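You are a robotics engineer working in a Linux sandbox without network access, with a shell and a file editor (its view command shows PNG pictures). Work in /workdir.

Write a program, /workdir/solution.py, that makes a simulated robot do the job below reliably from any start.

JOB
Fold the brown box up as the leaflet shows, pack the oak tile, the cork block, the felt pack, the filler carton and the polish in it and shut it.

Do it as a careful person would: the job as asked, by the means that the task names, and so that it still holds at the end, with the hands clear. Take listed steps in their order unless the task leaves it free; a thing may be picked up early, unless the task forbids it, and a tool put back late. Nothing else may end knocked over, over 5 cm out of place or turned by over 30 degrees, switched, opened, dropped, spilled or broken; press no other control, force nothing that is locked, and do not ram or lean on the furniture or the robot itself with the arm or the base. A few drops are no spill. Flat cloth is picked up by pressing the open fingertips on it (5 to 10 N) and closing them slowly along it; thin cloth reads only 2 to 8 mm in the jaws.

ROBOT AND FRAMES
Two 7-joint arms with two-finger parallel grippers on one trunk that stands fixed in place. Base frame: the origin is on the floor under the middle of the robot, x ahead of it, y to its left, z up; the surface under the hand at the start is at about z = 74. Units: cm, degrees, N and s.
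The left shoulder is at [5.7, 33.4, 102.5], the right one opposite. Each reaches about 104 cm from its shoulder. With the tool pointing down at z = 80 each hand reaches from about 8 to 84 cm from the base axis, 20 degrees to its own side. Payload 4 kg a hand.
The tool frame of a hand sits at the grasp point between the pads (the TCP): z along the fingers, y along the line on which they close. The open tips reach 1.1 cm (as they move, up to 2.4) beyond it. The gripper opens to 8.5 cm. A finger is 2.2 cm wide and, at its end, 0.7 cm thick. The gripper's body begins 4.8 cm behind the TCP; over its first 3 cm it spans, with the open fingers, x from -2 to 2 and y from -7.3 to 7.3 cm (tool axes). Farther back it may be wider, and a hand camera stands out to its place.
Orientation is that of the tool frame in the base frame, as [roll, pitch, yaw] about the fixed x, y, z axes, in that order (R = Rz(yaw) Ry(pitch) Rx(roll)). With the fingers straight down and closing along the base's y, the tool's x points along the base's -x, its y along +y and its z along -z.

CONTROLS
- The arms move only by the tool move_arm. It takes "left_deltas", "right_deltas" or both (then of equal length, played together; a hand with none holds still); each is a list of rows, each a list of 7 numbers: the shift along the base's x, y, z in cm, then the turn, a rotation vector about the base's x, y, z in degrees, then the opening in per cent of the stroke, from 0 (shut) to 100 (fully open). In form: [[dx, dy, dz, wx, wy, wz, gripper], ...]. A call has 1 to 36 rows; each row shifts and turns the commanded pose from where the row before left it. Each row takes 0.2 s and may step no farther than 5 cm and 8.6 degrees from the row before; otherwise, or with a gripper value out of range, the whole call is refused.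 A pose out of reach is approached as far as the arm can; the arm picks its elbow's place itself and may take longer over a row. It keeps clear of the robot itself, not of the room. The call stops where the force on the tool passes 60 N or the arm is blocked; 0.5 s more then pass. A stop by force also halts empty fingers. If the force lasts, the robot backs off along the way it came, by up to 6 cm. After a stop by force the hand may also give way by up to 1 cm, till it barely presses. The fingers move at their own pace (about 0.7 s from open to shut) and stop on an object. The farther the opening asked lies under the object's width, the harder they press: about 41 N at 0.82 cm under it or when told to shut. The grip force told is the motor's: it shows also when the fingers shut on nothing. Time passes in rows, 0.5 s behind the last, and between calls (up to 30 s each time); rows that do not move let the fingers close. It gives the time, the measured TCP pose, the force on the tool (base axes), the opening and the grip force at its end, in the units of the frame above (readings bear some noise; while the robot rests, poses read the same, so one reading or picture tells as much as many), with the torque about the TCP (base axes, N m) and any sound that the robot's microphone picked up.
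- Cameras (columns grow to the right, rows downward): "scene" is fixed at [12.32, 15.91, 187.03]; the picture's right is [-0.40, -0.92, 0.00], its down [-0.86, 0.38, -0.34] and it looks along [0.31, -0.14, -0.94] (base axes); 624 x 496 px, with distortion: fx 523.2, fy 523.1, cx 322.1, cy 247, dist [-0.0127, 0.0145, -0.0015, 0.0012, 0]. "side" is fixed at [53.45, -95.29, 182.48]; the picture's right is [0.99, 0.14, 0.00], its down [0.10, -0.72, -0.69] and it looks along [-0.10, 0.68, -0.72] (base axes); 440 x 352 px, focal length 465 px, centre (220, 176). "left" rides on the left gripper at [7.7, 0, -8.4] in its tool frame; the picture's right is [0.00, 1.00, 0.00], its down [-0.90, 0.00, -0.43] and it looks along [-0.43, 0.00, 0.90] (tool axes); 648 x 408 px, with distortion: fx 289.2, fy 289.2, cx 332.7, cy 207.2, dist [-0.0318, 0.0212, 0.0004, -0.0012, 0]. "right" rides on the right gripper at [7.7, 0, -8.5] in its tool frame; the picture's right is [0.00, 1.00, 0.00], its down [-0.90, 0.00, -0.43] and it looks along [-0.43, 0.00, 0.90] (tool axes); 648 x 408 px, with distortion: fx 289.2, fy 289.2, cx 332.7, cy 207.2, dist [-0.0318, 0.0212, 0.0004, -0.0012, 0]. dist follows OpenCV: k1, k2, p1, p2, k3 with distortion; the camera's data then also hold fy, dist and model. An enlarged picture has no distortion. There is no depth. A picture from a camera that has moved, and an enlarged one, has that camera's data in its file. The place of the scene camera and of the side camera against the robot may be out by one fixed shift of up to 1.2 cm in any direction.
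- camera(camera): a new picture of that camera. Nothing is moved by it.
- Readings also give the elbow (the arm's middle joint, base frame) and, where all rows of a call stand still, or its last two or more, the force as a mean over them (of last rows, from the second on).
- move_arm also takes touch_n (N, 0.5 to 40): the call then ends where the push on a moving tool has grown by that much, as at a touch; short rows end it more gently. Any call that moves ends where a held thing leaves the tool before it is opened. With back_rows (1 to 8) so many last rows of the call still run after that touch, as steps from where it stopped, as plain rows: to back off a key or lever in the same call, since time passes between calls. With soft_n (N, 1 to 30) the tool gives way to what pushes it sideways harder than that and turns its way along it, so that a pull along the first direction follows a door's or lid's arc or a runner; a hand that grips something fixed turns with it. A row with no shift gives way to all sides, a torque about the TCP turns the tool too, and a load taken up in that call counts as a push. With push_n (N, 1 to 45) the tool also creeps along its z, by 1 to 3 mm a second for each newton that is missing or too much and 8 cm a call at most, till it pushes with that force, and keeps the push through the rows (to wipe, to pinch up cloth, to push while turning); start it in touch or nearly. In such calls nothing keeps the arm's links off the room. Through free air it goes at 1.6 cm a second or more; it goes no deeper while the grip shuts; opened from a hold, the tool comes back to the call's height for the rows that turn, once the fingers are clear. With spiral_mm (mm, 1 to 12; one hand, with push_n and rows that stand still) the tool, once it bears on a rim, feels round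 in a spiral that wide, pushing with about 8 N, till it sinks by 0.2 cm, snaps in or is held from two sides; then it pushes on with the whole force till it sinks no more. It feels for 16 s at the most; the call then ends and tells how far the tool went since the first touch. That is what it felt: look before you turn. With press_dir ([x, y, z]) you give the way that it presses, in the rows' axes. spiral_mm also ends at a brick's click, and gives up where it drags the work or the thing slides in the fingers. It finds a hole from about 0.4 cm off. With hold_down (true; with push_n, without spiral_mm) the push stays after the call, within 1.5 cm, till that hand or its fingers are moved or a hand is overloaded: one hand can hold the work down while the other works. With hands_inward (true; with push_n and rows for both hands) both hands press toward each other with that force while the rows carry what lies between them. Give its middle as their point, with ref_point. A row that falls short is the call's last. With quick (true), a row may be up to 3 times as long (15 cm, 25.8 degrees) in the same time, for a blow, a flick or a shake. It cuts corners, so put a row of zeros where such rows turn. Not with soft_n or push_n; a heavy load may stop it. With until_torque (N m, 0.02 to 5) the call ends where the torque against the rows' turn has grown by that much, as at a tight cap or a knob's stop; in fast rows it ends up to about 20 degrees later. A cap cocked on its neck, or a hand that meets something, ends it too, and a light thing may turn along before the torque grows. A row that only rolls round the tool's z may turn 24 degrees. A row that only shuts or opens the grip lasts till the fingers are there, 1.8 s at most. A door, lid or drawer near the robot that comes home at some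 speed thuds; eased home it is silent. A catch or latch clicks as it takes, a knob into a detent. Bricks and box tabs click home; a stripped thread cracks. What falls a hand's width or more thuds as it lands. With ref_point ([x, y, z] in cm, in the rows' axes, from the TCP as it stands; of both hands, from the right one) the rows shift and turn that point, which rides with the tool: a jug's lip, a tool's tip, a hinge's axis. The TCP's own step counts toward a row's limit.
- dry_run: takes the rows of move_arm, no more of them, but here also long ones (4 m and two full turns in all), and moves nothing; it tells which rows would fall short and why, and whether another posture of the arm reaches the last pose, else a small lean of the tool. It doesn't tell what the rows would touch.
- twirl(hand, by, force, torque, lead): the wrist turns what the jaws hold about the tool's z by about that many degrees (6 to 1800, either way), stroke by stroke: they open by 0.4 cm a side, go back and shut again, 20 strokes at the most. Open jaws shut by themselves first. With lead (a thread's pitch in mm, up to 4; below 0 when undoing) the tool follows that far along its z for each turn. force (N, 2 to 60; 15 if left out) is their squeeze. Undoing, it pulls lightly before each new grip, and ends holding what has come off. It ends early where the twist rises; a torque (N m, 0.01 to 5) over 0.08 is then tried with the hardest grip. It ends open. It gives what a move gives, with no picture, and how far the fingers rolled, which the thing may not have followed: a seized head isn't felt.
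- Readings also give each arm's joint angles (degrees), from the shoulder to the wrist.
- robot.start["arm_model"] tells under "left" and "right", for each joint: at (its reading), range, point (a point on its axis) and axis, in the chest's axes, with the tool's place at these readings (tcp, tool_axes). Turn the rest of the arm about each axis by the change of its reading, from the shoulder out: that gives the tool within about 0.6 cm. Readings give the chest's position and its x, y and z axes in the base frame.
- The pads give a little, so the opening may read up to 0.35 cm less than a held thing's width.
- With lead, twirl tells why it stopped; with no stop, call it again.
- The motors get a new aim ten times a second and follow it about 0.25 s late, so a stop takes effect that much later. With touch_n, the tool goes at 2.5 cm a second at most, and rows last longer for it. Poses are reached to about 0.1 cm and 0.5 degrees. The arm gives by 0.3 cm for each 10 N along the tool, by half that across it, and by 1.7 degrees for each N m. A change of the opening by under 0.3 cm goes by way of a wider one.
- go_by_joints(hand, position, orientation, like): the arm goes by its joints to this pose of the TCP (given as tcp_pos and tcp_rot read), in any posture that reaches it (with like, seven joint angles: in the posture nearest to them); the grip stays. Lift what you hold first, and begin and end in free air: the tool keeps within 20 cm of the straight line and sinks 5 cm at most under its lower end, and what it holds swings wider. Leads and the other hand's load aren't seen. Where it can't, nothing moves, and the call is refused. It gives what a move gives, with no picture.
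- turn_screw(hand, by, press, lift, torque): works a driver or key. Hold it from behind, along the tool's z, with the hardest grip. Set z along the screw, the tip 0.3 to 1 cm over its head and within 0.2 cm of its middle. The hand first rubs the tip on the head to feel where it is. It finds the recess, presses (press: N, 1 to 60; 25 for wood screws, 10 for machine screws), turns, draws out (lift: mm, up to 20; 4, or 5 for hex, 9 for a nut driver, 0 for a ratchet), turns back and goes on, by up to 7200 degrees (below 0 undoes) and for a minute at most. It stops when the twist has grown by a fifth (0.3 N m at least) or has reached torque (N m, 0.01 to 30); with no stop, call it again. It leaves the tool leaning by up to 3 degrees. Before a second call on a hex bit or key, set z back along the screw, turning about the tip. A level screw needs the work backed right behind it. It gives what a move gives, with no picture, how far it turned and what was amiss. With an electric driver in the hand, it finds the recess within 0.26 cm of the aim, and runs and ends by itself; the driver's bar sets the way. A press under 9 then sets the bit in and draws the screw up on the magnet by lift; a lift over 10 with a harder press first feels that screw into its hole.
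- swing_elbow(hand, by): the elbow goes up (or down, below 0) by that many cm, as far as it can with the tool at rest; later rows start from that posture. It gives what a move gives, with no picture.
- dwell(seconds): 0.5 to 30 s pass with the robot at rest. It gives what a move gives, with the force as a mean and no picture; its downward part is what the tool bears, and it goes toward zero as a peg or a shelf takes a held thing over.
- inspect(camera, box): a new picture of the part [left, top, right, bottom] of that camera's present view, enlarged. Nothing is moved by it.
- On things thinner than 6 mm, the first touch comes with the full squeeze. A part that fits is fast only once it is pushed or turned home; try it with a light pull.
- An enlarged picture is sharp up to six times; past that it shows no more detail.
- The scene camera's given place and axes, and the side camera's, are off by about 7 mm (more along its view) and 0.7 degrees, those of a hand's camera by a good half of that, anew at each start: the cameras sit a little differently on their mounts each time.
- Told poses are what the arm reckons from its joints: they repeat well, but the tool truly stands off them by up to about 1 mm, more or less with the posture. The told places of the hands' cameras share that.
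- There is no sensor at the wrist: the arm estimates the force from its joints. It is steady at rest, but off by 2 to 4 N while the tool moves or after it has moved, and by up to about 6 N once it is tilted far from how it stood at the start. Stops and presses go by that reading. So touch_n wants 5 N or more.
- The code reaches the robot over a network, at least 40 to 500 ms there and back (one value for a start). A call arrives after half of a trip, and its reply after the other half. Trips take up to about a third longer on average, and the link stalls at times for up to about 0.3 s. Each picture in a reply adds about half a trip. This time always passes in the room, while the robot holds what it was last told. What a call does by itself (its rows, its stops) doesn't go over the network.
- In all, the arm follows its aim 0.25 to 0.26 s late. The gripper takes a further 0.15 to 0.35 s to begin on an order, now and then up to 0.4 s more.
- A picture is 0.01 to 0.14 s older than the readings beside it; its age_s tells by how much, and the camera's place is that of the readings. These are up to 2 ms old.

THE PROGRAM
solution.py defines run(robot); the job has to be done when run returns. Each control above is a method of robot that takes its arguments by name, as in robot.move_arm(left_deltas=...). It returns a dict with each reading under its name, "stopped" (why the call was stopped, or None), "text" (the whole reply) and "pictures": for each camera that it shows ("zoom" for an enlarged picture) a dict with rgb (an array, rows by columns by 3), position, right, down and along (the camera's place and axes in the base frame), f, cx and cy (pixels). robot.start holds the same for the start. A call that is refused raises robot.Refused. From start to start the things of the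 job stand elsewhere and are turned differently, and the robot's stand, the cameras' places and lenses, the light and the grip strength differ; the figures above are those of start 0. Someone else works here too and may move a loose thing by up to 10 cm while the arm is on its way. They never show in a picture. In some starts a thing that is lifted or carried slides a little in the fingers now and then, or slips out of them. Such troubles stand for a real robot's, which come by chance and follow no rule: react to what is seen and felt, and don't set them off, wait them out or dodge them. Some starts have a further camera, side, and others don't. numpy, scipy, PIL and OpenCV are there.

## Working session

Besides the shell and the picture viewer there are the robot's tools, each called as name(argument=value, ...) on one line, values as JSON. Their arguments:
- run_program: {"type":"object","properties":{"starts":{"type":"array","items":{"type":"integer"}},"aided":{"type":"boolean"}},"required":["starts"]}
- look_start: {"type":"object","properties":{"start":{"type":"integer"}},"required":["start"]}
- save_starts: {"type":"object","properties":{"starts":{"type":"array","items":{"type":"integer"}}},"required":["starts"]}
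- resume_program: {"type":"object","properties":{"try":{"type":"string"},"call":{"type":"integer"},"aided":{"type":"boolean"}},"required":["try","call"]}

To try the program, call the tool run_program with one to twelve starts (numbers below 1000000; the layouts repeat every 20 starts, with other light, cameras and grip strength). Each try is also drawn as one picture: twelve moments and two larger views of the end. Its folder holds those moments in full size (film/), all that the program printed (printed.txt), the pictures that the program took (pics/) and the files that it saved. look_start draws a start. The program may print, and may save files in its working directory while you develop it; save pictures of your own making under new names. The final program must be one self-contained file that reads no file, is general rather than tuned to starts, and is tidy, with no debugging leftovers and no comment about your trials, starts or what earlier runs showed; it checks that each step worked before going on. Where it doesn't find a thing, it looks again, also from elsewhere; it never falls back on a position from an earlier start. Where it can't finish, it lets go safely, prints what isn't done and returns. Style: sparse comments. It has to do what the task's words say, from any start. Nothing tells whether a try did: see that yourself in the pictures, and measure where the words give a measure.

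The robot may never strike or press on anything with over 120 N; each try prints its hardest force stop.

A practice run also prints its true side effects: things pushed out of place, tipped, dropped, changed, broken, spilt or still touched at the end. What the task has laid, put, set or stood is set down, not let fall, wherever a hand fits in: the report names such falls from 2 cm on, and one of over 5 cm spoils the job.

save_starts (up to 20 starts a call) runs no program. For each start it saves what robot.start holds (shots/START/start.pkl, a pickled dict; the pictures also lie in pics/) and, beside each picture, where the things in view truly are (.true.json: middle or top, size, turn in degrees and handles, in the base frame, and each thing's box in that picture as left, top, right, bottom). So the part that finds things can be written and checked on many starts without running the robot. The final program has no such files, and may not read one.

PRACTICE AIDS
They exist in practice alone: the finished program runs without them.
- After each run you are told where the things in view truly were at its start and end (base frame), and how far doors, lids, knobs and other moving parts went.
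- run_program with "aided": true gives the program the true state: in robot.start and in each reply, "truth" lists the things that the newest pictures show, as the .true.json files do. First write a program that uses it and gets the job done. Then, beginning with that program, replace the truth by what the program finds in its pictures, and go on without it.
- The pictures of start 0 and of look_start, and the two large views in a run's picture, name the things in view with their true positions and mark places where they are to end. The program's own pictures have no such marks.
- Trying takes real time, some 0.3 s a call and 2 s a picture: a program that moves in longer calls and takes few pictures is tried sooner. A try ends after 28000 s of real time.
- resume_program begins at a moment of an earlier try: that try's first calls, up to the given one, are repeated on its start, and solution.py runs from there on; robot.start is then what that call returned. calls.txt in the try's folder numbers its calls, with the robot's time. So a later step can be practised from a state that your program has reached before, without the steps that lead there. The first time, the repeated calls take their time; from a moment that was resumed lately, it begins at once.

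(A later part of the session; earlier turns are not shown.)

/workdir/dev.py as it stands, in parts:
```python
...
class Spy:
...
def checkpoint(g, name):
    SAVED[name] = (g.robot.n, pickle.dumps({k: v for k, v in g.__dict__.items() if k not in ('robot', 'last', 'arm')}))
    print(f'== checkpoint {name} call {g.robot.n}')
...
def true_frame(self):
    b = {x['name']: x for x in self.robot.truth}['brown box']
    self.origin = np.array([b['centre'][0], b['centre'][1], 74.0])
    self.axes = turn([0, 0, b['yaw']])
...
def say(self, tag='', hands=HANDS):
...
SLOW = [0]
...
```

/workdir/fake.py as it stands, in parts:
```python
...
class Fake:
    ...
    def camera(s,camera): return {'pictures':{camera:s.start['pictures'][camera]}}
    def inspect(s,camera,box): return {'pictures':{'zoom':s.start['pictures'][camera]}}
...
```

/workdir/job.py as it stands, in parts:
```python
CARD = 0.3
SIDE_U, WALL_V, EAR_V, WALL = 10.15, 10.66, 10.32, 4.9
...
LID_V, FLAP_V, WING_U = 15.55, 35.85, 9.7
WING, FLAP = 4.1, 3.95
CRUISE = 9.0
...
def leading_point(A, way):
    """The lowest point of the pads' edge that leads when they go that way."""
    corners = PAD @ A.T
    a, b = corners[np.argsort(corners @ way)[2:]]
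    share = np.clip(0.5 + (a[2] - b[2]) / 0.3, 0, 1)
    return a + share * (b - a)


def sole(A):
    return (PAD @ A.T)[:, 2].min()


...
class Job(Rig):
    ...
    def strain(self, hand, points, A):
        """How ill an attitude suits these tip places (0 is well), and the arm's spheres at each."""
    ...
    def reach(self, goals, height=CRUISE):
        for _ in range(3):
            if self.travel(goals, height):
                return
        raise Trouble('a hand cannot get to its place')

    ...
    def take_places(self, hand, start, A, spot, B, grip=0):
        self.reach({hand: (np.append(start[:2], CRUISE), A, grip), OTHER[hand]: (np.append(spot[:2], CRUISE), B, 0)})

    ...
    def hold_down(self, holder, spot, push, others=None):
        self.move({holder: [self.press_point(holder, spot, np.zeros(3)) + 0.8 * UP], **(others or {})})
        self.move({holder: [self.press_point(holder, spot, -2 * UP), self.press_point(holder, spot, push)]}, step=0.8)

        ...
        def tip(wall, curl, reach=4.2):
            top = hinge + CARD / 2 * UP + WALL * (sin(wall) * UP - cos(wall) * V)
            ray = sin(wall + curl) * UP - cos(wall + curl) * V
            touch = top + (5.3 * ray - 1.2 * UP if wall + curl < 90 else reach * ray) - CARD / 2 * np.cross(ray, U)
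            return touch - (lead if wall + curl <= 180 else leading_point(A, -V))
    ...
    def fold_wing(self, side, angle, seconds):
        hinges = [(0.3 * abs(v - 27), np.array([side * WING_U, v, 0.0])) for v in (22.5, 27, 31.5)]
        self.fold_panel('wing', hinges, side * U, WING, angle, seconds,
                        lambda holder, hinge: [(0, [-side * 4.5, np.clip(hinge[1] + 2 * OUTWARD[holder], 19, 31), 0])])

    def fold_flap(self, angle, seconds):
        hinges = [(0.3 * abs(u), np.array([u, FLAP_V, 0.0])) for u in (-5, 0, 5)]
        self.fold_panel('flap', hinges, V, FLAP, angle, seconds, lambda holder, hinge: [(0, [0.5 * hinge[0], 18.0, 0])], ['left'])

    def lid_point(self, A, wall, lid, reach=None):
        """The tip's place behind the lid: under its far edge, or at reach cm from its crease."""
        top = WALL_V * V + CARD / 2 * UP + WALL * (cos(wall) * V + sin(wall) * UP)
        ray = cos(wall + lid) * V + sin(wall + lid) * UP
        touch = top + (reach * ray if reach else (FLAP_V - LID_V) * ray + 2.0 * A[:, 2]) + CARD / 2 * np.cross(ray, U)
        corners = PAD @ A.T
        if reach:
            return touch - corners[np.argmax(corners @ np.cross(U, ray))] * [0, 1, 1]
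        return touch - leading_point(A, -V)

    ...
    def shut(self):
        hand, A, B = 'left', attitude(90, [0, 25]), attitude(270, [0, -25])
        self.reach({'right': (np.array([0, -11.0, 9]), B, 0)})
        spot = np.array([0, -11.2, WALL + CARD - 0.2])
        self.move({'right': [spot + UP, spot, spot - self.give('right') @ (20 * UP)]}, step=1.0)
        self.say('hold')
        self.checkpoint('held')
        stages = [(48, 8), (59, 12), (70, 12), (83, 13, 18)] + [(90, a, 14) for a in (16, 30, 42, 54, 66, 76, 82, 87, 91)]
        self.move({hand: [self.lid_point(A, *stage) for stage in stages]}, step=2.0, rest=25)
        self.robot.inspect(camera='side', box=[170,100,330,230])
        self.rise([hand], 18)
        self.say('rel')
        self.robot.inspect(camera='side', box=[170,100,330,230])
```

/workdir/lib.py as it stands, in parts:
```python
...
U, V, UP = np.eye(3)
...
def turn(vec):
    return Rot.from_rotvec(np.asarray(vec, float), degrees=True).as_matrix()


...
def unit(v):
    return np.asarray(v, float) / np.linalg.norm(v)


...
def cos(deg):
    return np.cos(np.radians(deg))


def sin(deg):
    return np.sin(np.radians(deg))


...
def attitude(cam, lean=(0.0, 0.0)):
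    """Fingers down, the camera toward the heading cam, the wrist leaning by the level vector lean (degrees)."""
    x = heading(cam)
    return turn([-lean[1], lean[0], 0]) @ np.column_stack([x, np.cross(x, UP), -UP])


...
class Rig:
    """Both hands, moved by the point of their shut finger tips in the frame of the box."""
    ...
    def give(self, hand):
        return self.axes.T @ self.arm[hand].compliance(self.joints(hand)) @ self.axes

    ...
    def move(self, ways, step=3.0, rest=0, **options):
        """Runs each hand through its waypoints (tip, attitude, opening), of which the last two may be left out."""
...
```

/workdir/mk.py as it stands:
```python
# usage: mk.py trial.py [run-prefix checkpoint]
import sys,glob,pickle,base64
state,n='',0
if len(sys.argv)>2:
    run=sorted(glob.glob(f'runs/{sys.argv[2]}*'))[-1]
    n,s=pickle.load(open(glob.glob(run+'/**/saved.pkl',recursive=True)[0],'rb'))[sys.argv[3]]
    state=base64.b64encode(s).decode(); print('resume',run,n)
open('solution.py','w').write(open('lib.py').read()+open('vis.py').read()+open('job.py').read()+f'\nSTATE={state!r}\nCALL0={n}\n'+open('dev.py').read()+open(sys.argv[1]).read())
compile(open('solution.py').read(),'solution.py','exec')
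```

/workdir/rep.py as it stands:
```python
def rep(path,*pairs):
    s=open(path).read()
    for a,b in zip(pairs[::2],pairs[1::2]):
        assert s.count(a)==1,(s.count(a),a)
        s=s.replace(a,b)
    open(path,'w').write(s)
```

```bash
cd /workdir
python3 - <<'E'
s=open('job.py').read()
i=s.index("    def lid_point(")
s=s[:i]+'''    @staticmethod
    def chain_point(*links):
        """A place on the outer face of the back wall, the lid or the flap; each link is (bend, length)."""
        point, total = WALL_V * V + CARD / 2 * UP, 0.0
        for bend, length in links:
            total += bend
            ray = cos(total) * V + sin(total) * UP
            point = point + length * ray
        return point + CARD / 2 * np.cross(ray, U)

    def raise_back(self):
        hand, holder = 'left', 'right'
        A, B, spot = attitude(90), attitude(270, [0, -18]), np.array([0, -3.5, 0])
        chain = self.chain_point
        lead = leading_point(A, -V)
        start = np.array([0, FLAP_V + FLAP + 0.3, 2.4]) - lead
        self.take_places(hand, start, A, spot, B)
        self.hold_down(holder, spot, -28 * UP, {hand: [start]})
        way = [np.array([0, FLAP_V + 1.1, 2.4])] + [chain((0.45 * a, WALL), (0.55 * a, LID), (74, 2.4)) for a in np.linspace(12, 56, 5)]
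        self.move({hand: [p - lead for p in way]}, step=1.2, rest=4)
        self.say('lift')
        back = [chain((0.45 * a, WALL), (0.55 * a, LID), (60, 2.4)) - lead for a in (44, 32)]
        A = attitude(90, [0, 38])
        lead = leading_point(A, -V)
        low = np.array([0, FLAP_V + 3.5, 0.3 - sole(A)])
        self.move({hand: back + [np.array([0, 40, 13]), (low + 5 * UP + 2 * V, A), low]})
        self.say('rel', [hand])
        self.checkpoint('lifted')
        way = [chain((0.6 * a, WALL), (0.4 * a, LID)) + 2.0 * A[:, 2] for a in (14, 26, 38, 50)]
        way += [chain((wall, WALL), (lid, s)) for wall, lid, s in ((40, 25, 18.3), (52, 28, 18.3), (62, 28, 18.3), (50, 25, 17), (50, 25, 2))]
        way += [chain((wall, 4.3)) for wall in (52, 66, 80)] + [chain((92, 4.3)) - self.give(hand) @ (6 * V)]
        self.move({hand: [low - 3 * V] + [p - lead for p in way]}, step=2.0, rest=25)
        self.say('up', [hand])
        self.move({hand: [chain((wall, 4.3)) - lead for wall in (70, 45)] + [np.array([0, 24, 7.0])]})
        self.say('rel', [hand])

    def lower_lid(self):
        A, B = attitude(90, [0, 35]), attitude(270, [0, -25])
        chain, lead = self.chain_point, leading_point(A, -V)
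        self.reach({'right': (np.array([0, -11.0, 9]), B, 0)})
        spot = np.array([0, -10.9, WALL + CARD - 0.2])
        self.move({'right': [spot + UP, spot, spot - self.give('right') @ (20 * UP)]}, step=1.0)
        self.say('hold')
        way = [(np.array([0, 19, 6.0]), A)] + [chain((wall, WALL), (20, 1.5)) - lead for wall in (52, 66, 80, 92)]
        way += [chain((95, WALL), (lid, s)) - lead for lid, s in ((30, 3), (40, 4.5), (48, 6))]
        way += [chain((92, WALL), (62, 6.5)) - leading_point(A, V)]
        self.move({'left': way}, step=1.5)
        self.say('low')
        self.checkpoint('lowered')

    def tuck_flap(self):
        chain = self.chain_point
        A, B = attitude(90), attitude(270, [0, -8])
        lead = leading_point(B, V)

        def on_flap(lid, flap):
            return chain((90, WALL), (lid, LID), (flap, 2.4)) - lead
        p = self.tip('right')
        self.move({'right': [p, p + UP, np.array([0, -15, 8.0]), (np.array([0, -14, 17.0]), B), on_flap(54, 54), on_flap(62, 54), on_flap(69, 60)]}, step=2.0)
        self.say('take')
        stop = np.array([0, WALL_V + CARD / 2, 3.2]) - leading_point(A, -V)
        p = self.tip('left')
        self.move({'left': [p + 1.5 * UP + V, (stop + 4 * UP + 1.5 * V, A), stop + 1.5 * V, stop]}, step=2.0)
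        self.say('back')
        self.checkpoint('handed')
        C, D = self.give('left'), self.give('right')
        for lid, flap, push in ((71, 75, 5), (72, 90, 9), (73, 106, 12), (77, 106, 12), (81, 104, 12)):
            self.move({'left': [stop - C @ (push * V)], 'right': [on_flap(lid, flap) + D @ (push * V)]}, step=0.6)
            self.say('tuck')
        self.robot.inspect(camera='side', box=[170,100,330,230]); self.robot.camera(camera='right')
        self.checkpoint('tucked')
'''
s=s.replace("WING, FLAP = 4.1, 3.95","LID, WING, FLAP = 20.3, 4.1, 3.95")
open('job.py','w').write(s)
E
cat > e2.py <<'E'
def trial(g,robot):
    g.true_frame(); HIDE[:]=['front','inner','top','side','ear']; SLOW[:]=[14]
    g.fold_wing(1,156,7); g.true_frame(); g.fold_wing(-1,156,7); checkpoint(g,'wings'); g.true_frame()
    g.fold_flap(100,0); checkpoint(g,'flap'); g.true_frame()
    g.raise_back(); checkpoint(g,'back'); g.true_frame()
    g.lower_lid(); g.true_frame(); g.tuck_flap()
E
python3 mk.py e2.py 026 lock && python3 - <<'E'
import fake, solution as S
f=fake.Fake(S,6); g=S.Job(S.Spy(f)); S.Rig.say=lambda *a,**k:None; S.trial(g,g.robot); print(f.t)
E
```

```text
resume runs/026_start6 76
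plan (15.41 left A(0;-0,-0) 0 [-4.5,20.5,0.0] A(180;-8,-16))
elbow left 16.83
plan (7.65 right A(-180;-0,-15) 0 [4.5,24.5,0.0] A(0;-0,-0))
== checkpoint wings call 120
plan (7.53 left A(90;-0,-0) 1 [0.0,18.0,0.0] A(180;-8,-16))
elbow left 10.36
== checkpoint flap call 142
elbow right -8.49
== checkpoint lifted call 150
== checkpoint back call 165
== checkpoint lowered call 169
== checkpoint handed call 171
== checkpoint tucked call 178
164.40538031702965
```

resume_program(try="026_start6", call=76, aided=true)

```text
start 6: the program ran to its end; ended at 358 s after 103 calls; force stops 0; side effects: kit box lid is still touched; picture: runs/030_start6/film.png
truly, at the start (base frame, cm): brown box middle [56.0, 3.6, 74.1], turned -7.0 degrees; oak tile middle [70.5, 50.8, 74.9], turned 162.0 degrees; brown box inside top [56.0, 3.8, 74.3], turned -7.0 degrees; cork block middle [50.4, 53.1, 74.9], turned 1.0 degrees; felt pack middle [41.2, -23.9, 74.9], turned -175.0 degrees; filler carton middle [61.7, -33.3, 74.8], turned -79.0 degrees; polish middle [43.1, -35.5, 74.9], turned -130.0 degrees; brown box left lid wing middle [47.8, 31.0, 74.1], turned to 0.0 degrees (shut 90.0, open 0.0); brown box lid middle [59.3, 29.2, 74.1], turned to 0.0 degrees (shut 90.0, open 0.0); brown box left back ear middle [45.2, 18.2, 74.1], turned to 0.0 degrees (shut 90.0, open 0.0); brown box left front ear middle [41.8, -7.9, 74.1], turned to -0.0 degrees (shut 90.0, open 0.0); brown box back wall middle [57.7, 16.7, 74.1], turned to -0.0 degrees (shut 90.0, open 0.0); brown box inner wall middle [53.7, -14.9, 74.1], turned to 0.0 degrees (shut 90.0, open 0.0); brown box lid flap middle [60.8, 41.2, 74.1], turned to 0.0 degrees (shut 90.0, open 0.0); brown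 box wall top middle [54.0, -12.1, 74.1], turned to 0.0 degrees (shut 90.0, open 0.0); brown box front wall middle [54.4, -9.4, 74.1], turned to -0.0 degrees (shut 90.0, open 0.0)
truly, at the end (base frame, cm): brown box middle [54.9, -3.7, 74.1], turned -8.0 degrees; oak tile middle [70.5, 50.8, 74.9], turned 162.0 degrees; brown box inside top [55.0, -3.5, 74.3], turned -8.0 degrees; cork block middle [50.4, 53.1, 74.9], turned 1.0 degrees; felt pack middle [41.2, -23.9, 74.9], turned -175.0 degrees; filler carton middle [61.7, -33.3, 74.8], turned -79.0 degrees; polish middle [43.1, -35.5, 74.9], turned -130.0 degrees; brown box back wall middle [56.7, 9.3, 74.6], turned to 10.8 degrees (shut 90.0, open 0.0); brown box lid middle [56.7, 9.0, 84.9], turned to 94.5 degrees (shut 90.0, open 0.0); brown box wall top middle [53.5, -13.9, 79.0], turned to 93.4 degrees (shut 90.0, open 0.0); brown box inner wall middle [53.6, -13.6, 76.6], turned to 85.8 degrees (shut 90.0, open 0.0); brown box front wall middle [53.5, -14.3, 76.6], turned to 89.4 degrees (shut 90.0, open 0.0); brown box right back ear middle [63.7, 4.8, 76.6], turned to 103.9 degrees (shut 90.0, open 0.0); brown box left back ear middle [48.8, 6.8, 76.6], turned to 107.2 degrees (shut 90.0, open 0.0); brown box left front ear middle [46.3, -12.9, 76.6], turned to 89.6 degrees (shut 90.0, open 0.0); brown box right front ear middle [60.7, -14.9, 76.6], turned to 89.6 degrees (shut 90.0, open 0.0)
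truly, parts that move: brown box left lid wing turns from 90 (shut) to 0 (open) degrees: 0 at the start, 0 to 156.8 on the way, 94.6 at the end; brown box lid turns from 90 (shut) to 0 (open) degrees: 0 at the start, -0.5 to 126.4 on the way, 94.5 at the end; brown box left back ear turns from 90 (shut) to 0 (open) degrees: 0 at the start, 0 to 127.1 on the way, 107.2 at the end; brown box left front ear turns from 90 (shut) to 0 (open) degrees: -0 at the start, -0 to 92.7 on the way, 89.6 at the end; brown box back wall turns from 90 (shut) to 0 (open) degrees: -0 at the start, -0.2 to 24.4 on the way, 10.8 at the end; brown box inner wall turns from 90 (shut) to 0 (open) degrees: 0 at the start, 0 to 109 on the way, 85.8 at the end; brown box lid flap turns from 90 (shut) to 0 (open) degrees: 0 at the start, 0 to 103.7 on the way, 42.7 at the end; brown box wall top turns from 90 (shut) to 0 (open) degrees: 0 at the start, 0 to 97.8 on the way, 93.4 at the end
box[0.0,-0.1],0.0 lf=51 l=38
 s5 #157 t=319 l:[0.06,23.12,19.13] e[0.1,-0.0,-0.0] F[-2,3,0] box[0.0,-0.1],0.0 lf=51 l=47
 s6 #158 t=321 l:[0.07,17.88,21.33] e[0.1,0.0,-0.0] F[0,3,2] box[0.0,-0.1],0.0 lf=51 l=60
 s7 #159 t=322 l:[0.01,13.93,22.12] e[0.0,-0.0,0.0] F[0,3,2] box[0.0,-0.1],0.0 lf=51 l=73
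 s8 #160 t=323 l:[0.03,19.24,19.8] e[0.0,0.0,0.2] F[-2,0,6] box[0.0,-0.1],0.0 lf=51 l=80
 s9 #161 t=325 l:[0.04,15.33,5.15] e[0.0,-0.0,0.0] F[1,3,4] box[0.0,-0.1],0.0 l=89 bw=14
 s10 #162 t=326 l:[0.15,14.32,3.04] e[0.2,0.0,0.3] F[0,5,7] box[0.0,-0.1],0.0 l=121
 s11 #163 t=327 l:[0.13,13.57,3.39] e[0.1,0.2,0.0] F[2,6,3] box[0.0,-0.1],0.0 bw=10 l=123
 s12 #164 t=328 l:[0.16,13.19,3.72] e[0.2,0.8,0.0] F[-2,12,5] box[0.0,-0.1],0.0 bw=12 l=123
 s13 #165 t=334 l:[0.33,12.29,3.9] e[0.3,1.3,0.2] F[1,20,6] box[0.1,-0.6],0.0 bw=10 l=125
up #165 t=334 l:[0.33,12.29,3.9] e[0.3,1.3,0.2] F[1,20,6] box[0.1,-0.6],0.0 bw=10 l=125
rel #166 t=335 l:[0.0,23.94,7.04] e[0.0,-0.1,0.0] F[-1,0,2] box[0.1,-0.6],0.0 l=68 rlw=96
== checkpoint back call 166
hold #169 t=340 l:[-0.08,24.53,6.94] e[0.0,-0.1,-0.1] F[0,2,0] r:[0.01,-10.91,4.98] e[0.3,0.3,1.3] F[-1,1,24] box[0.0,0.0],0.0 l=68 rlw=96 llw=93 lf=43
low #170 t=345 l:[-0.03,3.85,8.76] e[-0.0,0.0,0.1] F[-1,5,3] r:[0.03,-10.96,4.98] e[0.3,0.2,1.3] F[-1,-1,22] box[0.0,-0.1],0.0 l=126 lf=43 llw=100 rlw=101
== checkpoint lowered call 170
take #171 t=349 l:[-0.0,3.92,8.73] e[0.0,0.0,0.1] F[-1,2,4] r:[-0.04,-11.42,10.7] e[-0.0,-0.1,-0.1] F[0,0,0] box[0.0,0.0],0.0 l=126 lf=43 llw=100 rlw=101 bw=24
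back #172 t=352 l:[-0.02,11.89,3.15] e[-0.0,-0.0,-0.0] F[-1,1,2] r:[-0.04,-11.38,10.75] e[-0.0,-0.0,-0.0] F[-1,1,0] box[-0.1,-4.5],0.0 bw=10 l=99 rlw=99 llw=98
== checkpoint handed call 172
tuck #173 t=353 l:[0.03,11.38,3.16] e[0.1,-0.1,-0.1] F[0,2,1] r:[-0.13,-10.82,9.6] e[-0.1,-0.1,-0.1] F[-1,0,2] box[-0.0,-5.5],0.0 bw=10 l=97 rlw=98 llw=97
tuck #174 t=354 l:[-0.06,11.07,3.28] e[0.0,-0.0,0.0] F[1,1,0] r:[-0.22,-9.97,9.0] e[-0.1,-0.0,-0.1] F[0,0,1] box[-0.1,-6.0],0.0 bw=10 l=96 rlw=98 llw=96
tuck #175 t=355 l:[-0.02,10.82,3.2] e[0.1,0.0,-0.1] F[2,1,1] r:[-0.16,-9.15,8.53] e[0.0,-0.0,-0.1] F[-1,1,1] box[-0.1,-6.4],0.0 bw=11 l=95 rlw=96 llw=95
tuck #176 t=356 l:[-0.02,10.82,3.2] e[0.1,0.0,-0.1] F[1,1,0] r:[-0.26,-9.38,7.16] e[-0.1,-0.1,-0.1] F[-2,1,1] box[-0.1,-6.5],0.0 bw=11 l=95
tuck #177 t=357 l:[-0.02,10.82,3.21] e[0.1,0.0,-0.1] F[1,1,0] r:[-0.18,-9.54,5.78] e[0.0,-0.0,-0.1] F[-1,1,0] box[-0.1,-6.5],0.0 bw=11 l=94
== checkpoint tucked call 179
```

```bash
cd /workdir && grep -v '^down\|^in ' runs/030_start6/printed.txt | cut -c1-200 | head -34
```

```text
plan (10.37 left A(0;-0,-0) 0 [-4.5,20.5,0.0] A(180;-8,-16))
lift #82 t=197 l:[13.55,22.55,3.05] e[1.2,0.1,1.1] F[19,1,8] r:[-4.45,20.45,0.37] e[0.1,1.2,3.6] F[-6,0,40] box[0.0,0.0],0.0 rlw=47
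 s0 #83 t=198 l:[13.6,22.62,3.01] e[0.0,0.1,-0.0] F[0,0,-1] box[0.0,0.0],0.0 rlw=20
 s1 #84 t=199 l:[14.77,22.48,2.91] e[0.1,-0.0,0.1] F[0,0,0] box[0.0,0.0],0.0 rlw=20
 s2 #85 t=200 l:[15.62,22.54,1.69] e[0.0,0.0,-0.0] F[1,2,2] box[0.0,0.0],0.0 rlw=20
 s3 #86 t=202 l:[15.36,22.53,0.16] e[0.1,0.0,-0.0] F[0,2,1] box[0.0,0.0],0.0 rlw=20
 s4 #87 t=203 l:[14.55,22.42,0.19] e[0.3,-0.1,0.1] F[6,0,-1] box[0.0,0.0],0.0 rlw=22
 s5 #88 t=204 l:[14.05,22.43,1.18] e[0.3,-0.0,0.0] F[5,-1,-3] box[0.0,0.0],0.0 rlw=37
 s6 #89 t=205 l:[13.38,22.4,1.9] e[0.3,-0.1,0.0] F[8,-1,-2] box[0.0,0.0],0.0 rlw=51
 s7 #90 t=205 l:[12.5,22.43,2.49] e[0.3,-0.0,-0.0] F[8,-2,-1] box[0.0,0.0],0.0 rlw=66
 s8 #91 t=206 l:[11.48,22.41,2.83] e[0.3,-0.1,-0.0] F[7,-1,-2] box[0.0,0.0],0.0 rlw=81
 s9 #92 t=207 l:[10.62,22.4,2.91] e[0.4,-0.1,-0.0] F[9,-1,-1] box[0.0,0.0],0.0 rlw=95
 s10 #93 t=208 l:[9.9,22.41,2.8] e[0.5,-0.1,0.2] F[10,0,0] box[0.0,0.0],0.0 rlw=110
 s11 #94 t=209 l:[9.11,22.41,2.42] e[0.4,-0.1,0.3] F[9,0,2] box[0.0,0.0],0.0 rlw=128
 s12 #95 t=210 l:[8.57,22.41,1.96] e[0.4,-0.1,0.4] F[7,-1,5] box[0.0,0.0],0.0 rlw=143
 s13 #96 t=210 l:[8.15,22.41,1.28] e[0.4,-0.1,0.4] F[6,-2,7] box[0.0,0.0],0.0 rlw=159
fold #96 t=210 l:[8.15,22.41,1.28] e[0.4,-0.1,0.4] F[6,-2,7] box[0.0,0.0],0.0 rlw=159
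fold #97 t=218 l:[8.1,22.44,1.19] e[0.3,-0.1,0.3] F[6,-1,5] box[0.0,0.0],0.0 rlw=162
rel #98 t=220 box[0.0,0.0],0.0 rlw=96
plan (7.79 right A(-180;-0,-15) 0 [4.5,24.5,0.0] A(0;-0,-0))
lift #104 t=233 l:[4.6,24.47,0.28] e[1.6,-0.0,3.1] F[9,1,41] r:[-13.5,23.22,3.24] e[-1.6,0.5,0.6] F[-16,0,9] box[0.0,-0.1],0.0 rlw=96 llw=50
 s0 #105 t=234 r:[-13.35,23.22,3.29] e[0.2,0.0,0.1] F[-1,-1,0] box[0.0,-0.1],0.0 rlw=96 llw=21
 s1 #106 t=234 r:[-14.66,23.12,3.06] e[0.0,-0.1,0.0] F[0,0,0] box[0.0,-0.1],0.0 rlw=96 llw=21
 s2 #107 t=235 r:[-15.5,23.19,1.89] e[0.1,-0.0,0.0] F[-2,2,0] box[0.0,-0.1],0.0 rlw=96 llw=21
 s3 #108 t=236 r:[-15.16,23.21,0.41] e[0.1,0.0,0.0] F[0,1,0] box[0.0,-0.1],0.0 rlw=96 llw=21
 s4 #109 t=237 r:[-14.71,23.13,0.55] e[-0.7,0.1,-0.0] F[-8,0,2] box[0.0,-0.1],0.0 llw=22 rlw=96
 s5 #110 t=238 r:[-14.1,23.14,1.62] e[-0.8,0.1,-0.1] F[-7,1,1] box[0.0,-0.1],0.0 llw=40 rlw=96
 s6 #111 t=239 r:[-13.48,23.13,2.26] e[-0.8,0.1,-0.1] F[-10,0,-1] box[0.0,-0.1],0.0 llw=52 rlw=96
 s7 #112 t=239 r:[-12.41,23.14,2.9] e[-0.5,0.1,-0.0] F[-7,0,1] box[0.0,-0.1],0.0 llw=70 rlw=96
 s8 #113 t=240 r:[-11.42,23.14,3.18] e[-0.5,0.1,-0.1] F[-6,1,-2] box[0.0,-0.1],0.0 llw=84 rlw=96
 s9 #114 t=241 r:[-10.65,23.17,3.22] e[-0.7,0.1,-0.1] F[-9,1,0] box[0.0,-0.1],0.0 llw=97 rlw=96
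 s10 #115 t=242 r:[-9.78,23.16,3.04] e[-0.6,0.1,-0.0] F[-8,2,1] box[0.0,-0.1],0.0 llw=113 rlw=96
 s11 #116 t=243 r:[-9.15,23.15,2.68] e[-0.6,0.2,0.1] F[-8,0,1] box[0.0,-0.1],0.0 llw=127 rlw=96
 s12 #117 t=244 r:[-8.58,23.16,2.16] e[-0.4,0.2,0.3] F[-6,0,5] box[0.0,-0.1],0.0 llw=142 rlw=96
```

```bash
cd /workdir && grep -v '^down\|^in ' runs/030_start6/printed.txt | cut -c1-170 | awk '/#1(19|2[0-7]|4[0-9]|5[0-7]) /' | grep -v '^ s.*#12'
```

```text
fold #119 t=252 r:[-8.12,23.16,1.53] e[-0.2,0.2,0.4] F[-3,2,5] box[0.0,-0.1],0.0 llw=157 rlw=96
rel #120 t=253 box[0.0,-0.1],0.0 rlw=96 llw=93
 s11 #140 t=283 l:[0.04,37.22,2.97] e[0.0,0.2,0.1] F[2,5,2] box[0.0,0.0],0.0 lf=87 llw=93 rlw=96
 s12 #141 t=283 l:[0.06,36.77,2.99] e[0.0,0.3,0.0] F[1,6,0] box[0.0,0.0],0.0 lf=95 llw=93 rlw=96
 s13 #142 t=284 l:[0.07,36.36,2.93] e[0.1,0.4,0.1] F[1,6,2] box[0.0,0.0],0.0 lf=104 llw=93 rlw=96
fold #142 t=284 l:[0.07,36.36,2.93] e[0.1,0.4,0.1] F[1,6,2] box[0.0,0.0],0.0 lf=104 llw=93 rlw=96
fold #142 t=284 l:[0.07,36.36,2.93] e[0.1,0.4,0.1] F[1,6,2] box[0.0,0.0],0.0 lf=104 llw=93 rlw=96
rel #143 t=286 box[0.0,0.0],0.0 lf=51 llw=93 rlw=96
lift #150 t=309 l:[-0.03,26.1,21.03] e[-0.0,-0.0,0.0] F[1,2,2] r:[0.01,-3.52,0.56] e[0.6,0.5,1.9] F[-2,0,29] box[0.0,-0.1],0.0 lf=66 l=42
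rel #151 t=312 l:[0.03,39.31,1.02] e[0.0,-0.0,0.0] F[0,1,3] box[0.0,-0.1],0.0 lf=51 l=11
 s0 #152 t=314 l:[0.02,36.32,0.93] e[0.0,-0.0,-0.0] F[0,3,2] box[0.0,-0.1],0.0 lf=51 l=11
 s1 #153 t=314 l:[0.07,34.84,3.41] e[0.1,-0.0,0.0] F[0,1,2] box[0.0,-0.1],0.0 lf=51 l=15
 s2 #154 t=316 l:[0.08,33.28,7.99] e[0.1,-0.0,0.0] F[0,1,0] box[0.0,-0.1],0.0 lf=51 l=23
 s3 #155 t=317 l:[0.03,30.82,12.24] e[0.0,-0.1,0.1] F[0,2,0] box[0.0,-0.1],0.0 lf=51 l=31
 s4 #156 t=318 l:[0.09,27.65,15.79] e[0.1,-0.1,-0.0] F[0,1,0] box[0.0,-0.1],0.0 lf=51 l=38
 s5 #157 t=319 l:[0.06,23.12,19.13] e[0.1,-0.0,-0.0] F[-2,3,0] box[0.0,-0.1],0.0 lf=51 l=47
```

```bash
cd /workdir
python3 - <<'E'
s=open('job.py').read()
i=s.index("    def raise_back("); j=s.index("    def lower_lid(")
s=s[:i]+'''    def raise_back(self):
        """Pinches the flap and draws the lid up taut, so that the back wall's crease takes the bend."""
        hand, holder = 'left', 'right'

        def pose(A, u, angle):
            lid = min(0.35 * angle, 13.0)
            A = turn(20 * angle / 105 * U) @ A
            crease = self.chain_point((angle - lid, WALL), (lid, LID), face=0)
            return crease + u * U - 1.4 * A[:, 2], A
        options = [(0.01 * side ** 2 + 0.1 * abs(u), attitude(cam, [side, 0]), u)
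                   for cam in (0, 180) for side in (0, -8, -16, -24, -30) for u in (0, -5)]
        _, A, u = min(options, key=lambda o: o[0] + max(self.strain(hand, [p], B)[0] for p, B in (pose(*o[1:], a) for a in (0, 60, 105))))
        B, spot = attitude(270, [0, -22]), np.array([0.5 * u, 0, 0])
        start = pose(A, u, 0)[0]
        self.note('grasp', A, u)
        self.take_places(hand, start, A, spot, B, 82)
        self.hold_down(holder, spot, -32 * UP, {hand: [start]})
        self.move({hand: [(start, A, grip) for grip in (60, 40, 20, 0)]}, rest=4)
        self.say('pinch %.2f' % self.last['left_width'])
        C, way = self.give(hand), []
        for angle in np.linspace(0, 105, 11):
            p, T = pose(A, u, angle)
            way.append((p + C @ (6 * unit((p - WALL_V * V) * [0, 1, 1])), T))
        self.move({hand: way}, step=2.0, rest=25)
        self.say('up')
        self.move({hand: [pose(A, u, angle) for angle in (92, 80, 68)]})
        p, T = pose(A, u, 66)
        self.move({hand: [(p, T, 70)] * 4 + [p - 5 * T[:, 2]]})
        self.say('rel', [hand])

'''+s[j:]
open('job.py','w').write(s)
from rep import rep
rep('job.py',"def chain_point(*links):","def chain_point(*links, face=CARD / 2):","return point + CARD / 2 * np.cross(ray, U)","return point + face * np.cross(ray, U)",
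"""        self.reach({'right': (np.array([0, -11.0, 9]), B, 0)})
        spot = np.array([0, -10.9""","""        self.reach({'right': (np.array([0, -11.0, 9]), B, 0)})
        self.reach({'left': (np.array([0, 31.0, 22]), A, 0)}, 30)
        spot = np.array([0, -10.9""",
"way = [(np.array([0, 19, 6.0]), A)] + [chain((wall, WALL), (20, 1.5)) - lead for wall in (52, 66, 80, 92)]",
"way = [chain((wall, WALL), (lid, s)) - lead for wall, lid, s in ((45, 5, 16), (68, 10, 15), (72, 8, 1.5), (82, 8, 1.5), (93, 10, 1.5))]")
E
cat > e2.py <<'E'
def trial(g,robot):
    g.true_frame(); HIDE[:]=['front','inner','top','side','ear']; SLOW[:]=[11]
    g.raise_back(); checkpoint(g,'back'); g.true_frame()
    g.lower_lid(); g.true_frame(); g.tuck_flap()
E
python3 mk.py e2.py 030 flap && cat > fk.py <<'E'
import sys,fake, solution as S
f=fake.Fake(S,int(sys.argv[1])); g=S.Job(S.Spy(f)); S.Rig.say=lambda *a,**k:None; S.trial(g,g.robot); print(f.t)
E
python3 fk.py 6
```

```text
resume runs/030_start6 143
grasp A(0;-0,-0) -5
elbow left 11.29
elbow right 6.63
== checkpoint back call 162
== checkpoint lowered call 168
== checkpoint handed call 170
== checkpoint tucked call 177
68.38804220960542
```

```bash
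cd /workdir && python3 - <<'E'
from rep import rep
rep('job.py',"B, spot = attitude(270, [0, -22])","B, spot = attitude(180, [0, -22])")
E
python3 mk.py e2.py 030 flap
```

```text
resume runs/030_start6 143
```

resume_program(try="030_start6", call=143, aided=true)

```text
start 6: the program ran to its end; ended at 377 s after 48 calls; force stops 0; side effects: none; picture: runs/031_start6/film.png
truly, at the start (base frame, cm): brown box middle [56.0, 3.6, 74.1], turned -7.0 degrees; oak tile middle [70.5, 50.8, 74.9], turned 162.0 degrees; brown box inside top [56.0, 3.8, 74.3], turned -7.0 degrees; cork block middle [50.4, 53.1, 74.9], turned 1.0 degrees; felt pack middle [41.2, -23.9, 74.9], turned -175.0 degrees; filler carton middle [61.7, -33.3, 74.8], turned -79.0 degrees; polish middle [43.1, -35.5, 74.9], turned -130.0 degrees; brown box left lid wing middle [47.8, 31.0, 74.1], turned to 0.0 degrees (shut 90.0, open 0.0); brown box lid middle [59.3, 29.2, 74.1], turned to 0.0 degrees (shut 90.0, open 0.0); brown box left back ear middle [45.2, 18.2, 74.1], turned to 0.0 degrees (shut 90.0, open 0.0); brown box left front ear middle [41.8, -7.9, 74.1], turned to -0.0 degrees (shut 90.0, open 0.0); brown box back wall middle [57.7, 16.7, 74.1], turned to -0.0 degrees (shut 90.0, open 0.0); brown box inner wall middle [53.7, -14.9, 74.1], turned to 0.0 degrees (shut 90.0, open 0.0); brown box lid flap middle [60.8, 41.2, 74.1], turned to 0.0 degrees (shut 90.0, open 0.0); brown box wall top middle [54.0, -12.1, 74.1], turned to 0.0 degrees (shut 90.0, open 0.0); brown box front wall middle [54.4, -9.4, 74.1], turned to -0.0 degrees (shut 90.0, open 0.0)
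truly, at the end (base frame, cm): brown box middle [55.8, 3.4, 74.1], turned -8.0 degrees; oak tile middle [70.5, 50.8, 74.9], turned 162.0 degrees; brown box inside top [55.8, 3.6, 74.3], turned -8.0 degrees; cork block middle [50.4, 53.1, 74.9], turned 1.0 degrees; felt pack middle [41.2, -23.9, 74.9], turned -175.0 degrees; filler carton middle [61.7, -33.3, 74.8], turned -79.0 degrees; polish middle [43.1, -35.5, 74.9], turned -130.0 degrees; brown box wall top middle [54.4, -6.9, 79.0], turned to 93.4 degrees (shut 90.0, open 0.0); brown box back wall middle [57.5, 16.1, 75.4], turned to 30.6 degrees (shut 90.0, open 0.0); brown box inner wall middle [54.5, -6.5, 76.6], turned to 85.8 degrees (shut 90.0, open 0.0); brown box front wall middle [54.4, -7.2, 76.6], turned to 89.4 degrees (shut 90.0, open 0.0); brown box right back ear middle [64.5, 12.5, 76.6], turned to 91.8 degrees (shut 90.0, open 0.0); brown box left back ear middle [49.9, 14.5, 76.6], turned to 93.0 degrees (shut 90.0, open 0.0); brown box lid middle [59.0, 26.9, 81.6], turned to -1.6 degrees (shut 90.0, open 0.0); brown box left side middle [45.8, 4.7, 76.6], turned to 90.5 degrees (shut 90.0, open 0.0); brown box right side middle [65.9, 2.0, 76.6], turned to 90.5 degrees (shut 90.0, open 0.0)
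truly, parts that move: brown box left lid wing turns from 90 (shut) to 0 (open) degrees: 0 at the start, 0 to 156.8 on the way, 92.7 at the end; brown box lid turns from 90 (shut) to 0 (open) degrees: 0 at the start, -1.6 to 9.8 on the way, -1.6 at the end; brown box left back ear turns from 90 (shut) to 0 (open) degrees: 0 at the start, 0 to 93.1 on the way, 93 at the end; brown box left front ear turns from 90 (shut) to 0 (open) degrees: -0 at the start, -0 to -0 on the way, -0 at the end; brown box back wall turns from 90 (shut) to 0 (open) degrees: -0 at the start, -0.2 to 90.6 on the way, 30.6 at the end; brown box inner wall turns from 90 (shut) to 0 (open) degrees: 0 at the start, 0 to 85.8 on the way, 85.8 at the end; brown box lid flap turns from 90 (shut) to 0 (open) degrees: 0 at the start, 0 to 103.7 on the way, 34.2 at the end; brown box wall top turns from 90 (shut) to 0 (open) degrees: 0 at the start, 0 to 93.5 on the way, 93.4 at the end
,1] box[0.0,0.0],0.0 bw=30 lf=34
== checkpoint back call 162
 s0 #164 t=328 r:[-2.52,-0.03,8.99] e[0.0,0.0,-0.0] F[-1,1,1] box[-0.1,-0.0],0.0 bw=31 lf=34
 s1 #165 t=329 r:[-2.52,0.03,9.03] e[0.0,0.1,0.0] F[-1,1,1] box[-0.1,-0.0],0.0 bw=31 lf=34
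 s2 #166 t=330 r:[-2.48,-0.03,9.07] e[0.1,0.0,0.1] F[1,0,1] box[-0.1,-0.0],0.0 bw=31 lf=34
 s3 #167 t=331 r:[-2.46,-0.11,9.03] e[0.1,-0.1,0.0] F[1,1,1] box[-0.1,-0.0],0.0 bw=31 lf=34
 s4 #168 t=333 r:[-2.47,-0.04,9.03] e[0.1,-0.0,0.0] F[-1,0,0] box[-0.1,-0.0],0.0 bw=31 lf=34
 s5 #169 t=334 r:[-2.46,-0.13,9.02] e[0.1,-0.1,0.0] F[-1,3,0] box[-0.1,-0.0],0.0 bw=31 lf=34
 s6 #170 t=335 r:[-2.51,-0.12,8.98] e[0.0,-0.1,-0.0] F[0,0,1] box[-0.1,-0.0],0.0 bw=31 lf=34
 s7 #171 t=336 r:[-1.66,-3.72,9.02] e[0.0,-0.0,0.0] F[1,1,0] box[-0.1,-0.0],0.0 bw=31 lf=34
 s8 #172 t=337 r:[-0.74,-7.37,8.98] e[0.1,-0.0,-0.0] F[-1,1,0] box[-0.1,-0.0],0.0 lf=34 llw=93
 s9 #173 t=338 r:[0.05,-11.08,9.02] e[0.1,-0.1,0.0] F[0,1,0] box[-0.1,-0.0],0.0 lf=34 llw=93 l=-2
 s10 #174 t=339 r:[0.07,-11.06,9.0] e[0.1,-0.1,0.0] F[0,1,1] box[-0.1,-0.0],0.0 lf=34 llw=93 l=-2
elbow right -34.09
elbow left -5.10
hold #181 t=357 l:[-0.04,30.97,22.06] e[-0.0,-0.0,0.1] F[0,1,1] r:[-0.02,-10.93,4.97] e[0.3,0.3,1.3] F[-2,-1,23] box[-0.1,-0.0],0.0 lf=34 l=-2 rlw=96 llw=93
low #182 t=364 l:[-0.03,3.82,8.68] e[-0.0,0.0,0.0] F[0,1,2] r:[-0.01,-10.93,4.97] e[0.3,0.3,1.3] F[-2,0,23] box[-0.1,-0.0],0.0 bw=31 l=-2
== checkpoint lowered call 182
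take #183 t=369 l:[0.16,3.82,8.71] e[0.1,-0.0,0.0] F[-1,0,0] r:[-0.05,-11.42,10.69] e[-0.0,-0.1,-0.1] F[1,0,2] box[0.0,0.0],0.0 bw=31 l=-2
back #184 t=371 l:[0.08,11.94,3.32] e[0.1,0.0,0.1] F[1,0,2] r:[-0.04,-11.38,10.72] e[-0.0,-0.0,-0.1] F[1,1,0] box[0.0,0.0],0.0 bw=31 l=-2 rlw=96 llw=93
== checkpoint handed call 184
tuck #185 t=372 l:[0.05,11.38,3.3] e[0.1,-0.1,0.1] F[1,2,0] r:[-0.08,-10.71,9.58] e[-0.0,-0.0,-0.1] F[-2,0,1] box[0.0,0.0],0.0 bw=31 l=-2 rlw=96
tuck #186 t=373 l:[-0.02,11.05,3.29] e[0.0,-0.0,0.0] F[2,1,1] r:[-0.18,-10.02,9.02] e[-0.0,-0.1,-0.0] F[-1,1,1] box[0.0,0.0],0.0 bw=31 l=-2
tuck #187 t=374 l:[-0.03,10.8,3.32] e[0.0,-0.0,0.0] F[-1,1,1] r:[-0.13,-9.22,8.55] e[0.1,-0.1,-0.1] F[0,0,0] box[0.0,0.0],0.0 bw=31 l=-2
tuck #188 t=376 l:[-0.03,10.8,3.33] e[0.0,-0.0,0.1] F[-1,1,1] r:[-0.21,-9.36,7.16] e[-0.0,-0.1,-0.1] F[-1,1,0] box[0.0,0.0],0.0 bw=31 l=-2
tuck #189 t=377 l:[-0.03,10.8,3.33] e[0.0,-0.0,0.1] F[1,0,0] r:[-0.17,-9.54,5.74] e[0.0,-0.1,-0.1] F[1,1,1] box[0.0,0.0],0.0 bw=31 l=-2
== checkpoint tucked call 191
```

```bash
cd /workdir && cut -c1-190 runs/031_start6/printed.txt | head -18
```

```text
grasp A(0;-0,-0) -5
elbow left 55.14
pinch 0.29 #149 t=303 l:[-5.07,35.72,1.57] e[-0.1,-0.1,0.0] F[2,-2,1] r:[-2.55,-0.11,0.3] e[0.5,0.5,2.0] F[1,-1,30] box[-0.1,-0.0],0.0 lf=89 llw=93
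 s0 #150 t=304 l:[-5.06,35.77,1.6] e[-0.1,-0.6,0.0] F[0,-9,2] box[0.0,0.0],0.0 lf=88 llw=93
 s1 #151 t=305 l:[-5.02,35.35,5.83] e[-0.0,-0.6,-0.1] F[2,-7,-2] box[0.0,0.0],0.0 lf=80 llw=93 l=4
 s2 #152 t=306 l:[-5.04,34.21,9.95] e[-0.1,-0.6,-0.2] F[3,-7,-3] box[0.0,0.0],0.0 lf=72 llw=93 l=8
 s3 #153 t=307 l:[-5.02,32.41,13.86] e[-0.1,-0.5,-0.2] F[1,-6,-4] box[0.0,0.0],0.0 lf=64 llw=93 l=10
 s4 #154 t=308 l:[-5.02,29.88,17.47] e[-0.1,-0.4,-0.3] F[4,-4,-5] box[0.0,0.0],0.0 lf=56 llw=93 l=10
 s5 #155 t=310 l:[-5.01,26.64,20.73] e[-0.1,-0.3,-0.3] F[0,-4,-8] box[0.0,0.0],0.0 lf=48 llw=93 bw=42
 s6 #156 t=311 l:[-5.0,22.91,23.3] e[-0.1,-0.1,-0.4] F[2,-1,-6] box[0.0,0.0],0.0 lf=40 bw=52 llw=93
 s7 #157 t=312 l:[-4.98,18.58,25.3] e[-0.1,-0.1,-0.3] F[3,-3,-10] box[0.0,0.0],0.0 lf=31 bw=65 llw=93
 s8 #158 t=313 l:[-4.95,14.07,26.52] e[-0.1,-0.0,-0.2] F[2,0,-14] box[0.0,0.0],0.0 lf=23 bw=76 llw=93
 s9 #159 t=315 l:[-4.92,9.47,26.85] e[-0.1,0.1,-0.1] F[2,1,-13] box[0.0,0.0],0.0 lf=15 bw=87 llw=93
 s10 #160 t=321 l:[-4.88,4.83,26.3] e[-0.0,0.2,-0.0] F[2,6,-12] box[0.0,0.0],0.0 TILT1 lf=6 bw=91 llw=93
up #160 t=321 l:[-4.88,4.83,26.3] e[-0.0,0.2,-0.0] F[2,6,-12] r:[-2.56,-0.07,0.43] e[0.5,0.6,2.2] F[1,1,31] box[0.0,0.0],0.0 TILT1 lf=6 bw=91 llw=93
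rel #162 t=324 l:[-5.08,20.5,28.89] e[-0.1,0.0,0.0] F[2,1,1] box[0.0,0.0],0.0 bw=30 lf=34
== checkpoint back call 162
 s0 #164 t=328 r:[-2.52,-0.03,8.99] e[0.0,0.0,-0.0] F[-1,1,1] box[-0.1,-0.0],0.0 bw=31 lf=34
```

```bash
cd /workdir
python3 - <<'E'
from rep import rep
rep('job.py',"attitude(90, [0, 35]), attitude(270, [0, -25])","attitude(90, [0, 35]), attitude(270, [0, -33])",
"self.reach({'left': (np.array([0, 31.0, 22]), A, 0)}, 30)","self.reach({'left': (np.array([0, 41.0, 22]), A, 0)}, 28)",
"way = [chain((wall, WALL), (lid, s)) - lead for wall, lid, s in ((45, 5, 16), (68, 10, 15), (72, 8, 1.5), (82, 8, 1.5), (93, 10, 1.5))]",
"""self.checkpoint('held')
        way = [np.array([0, 41, 4.0])] + [chain((wall, WALL), (0, LID)) + 2.8 * A[:, 2] - lead for wall in (12, 24, 36, 48)]
        way += [chain((wall, WALL), (lid, s)) - lead for wall, lid, s in ((54, 6, 17.5), (68, 12, 16), (72, 8, 1.5), (82, 8, 1.5), (93, 10, 1.5))]""",
"on_flap(54, 54), on_flap(62, 54), on_flap(69, 60)","on_flap(54, 35), on_flap(62, 36), on_flap(68, 55)",
"np.array([0, -15, 8.0]), (np.array([0, -14, 17.0]), B)","np.array([0, -16, 8.0]), (np.array([0, -15, 18.0]), B)")
E
cat > e2.py <<'E'
def trial(g,robot):
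    g.true_frame(); HIDE[:]=['front','inner','top','side','ear','wing']; SLOW[:]=[14,7]
    g.lower_lid(); g.true_frame(); g.tuck_flap()
E
python3 mk.py e2.py 031 back
```

```text
resume runs/031_start6 162
```

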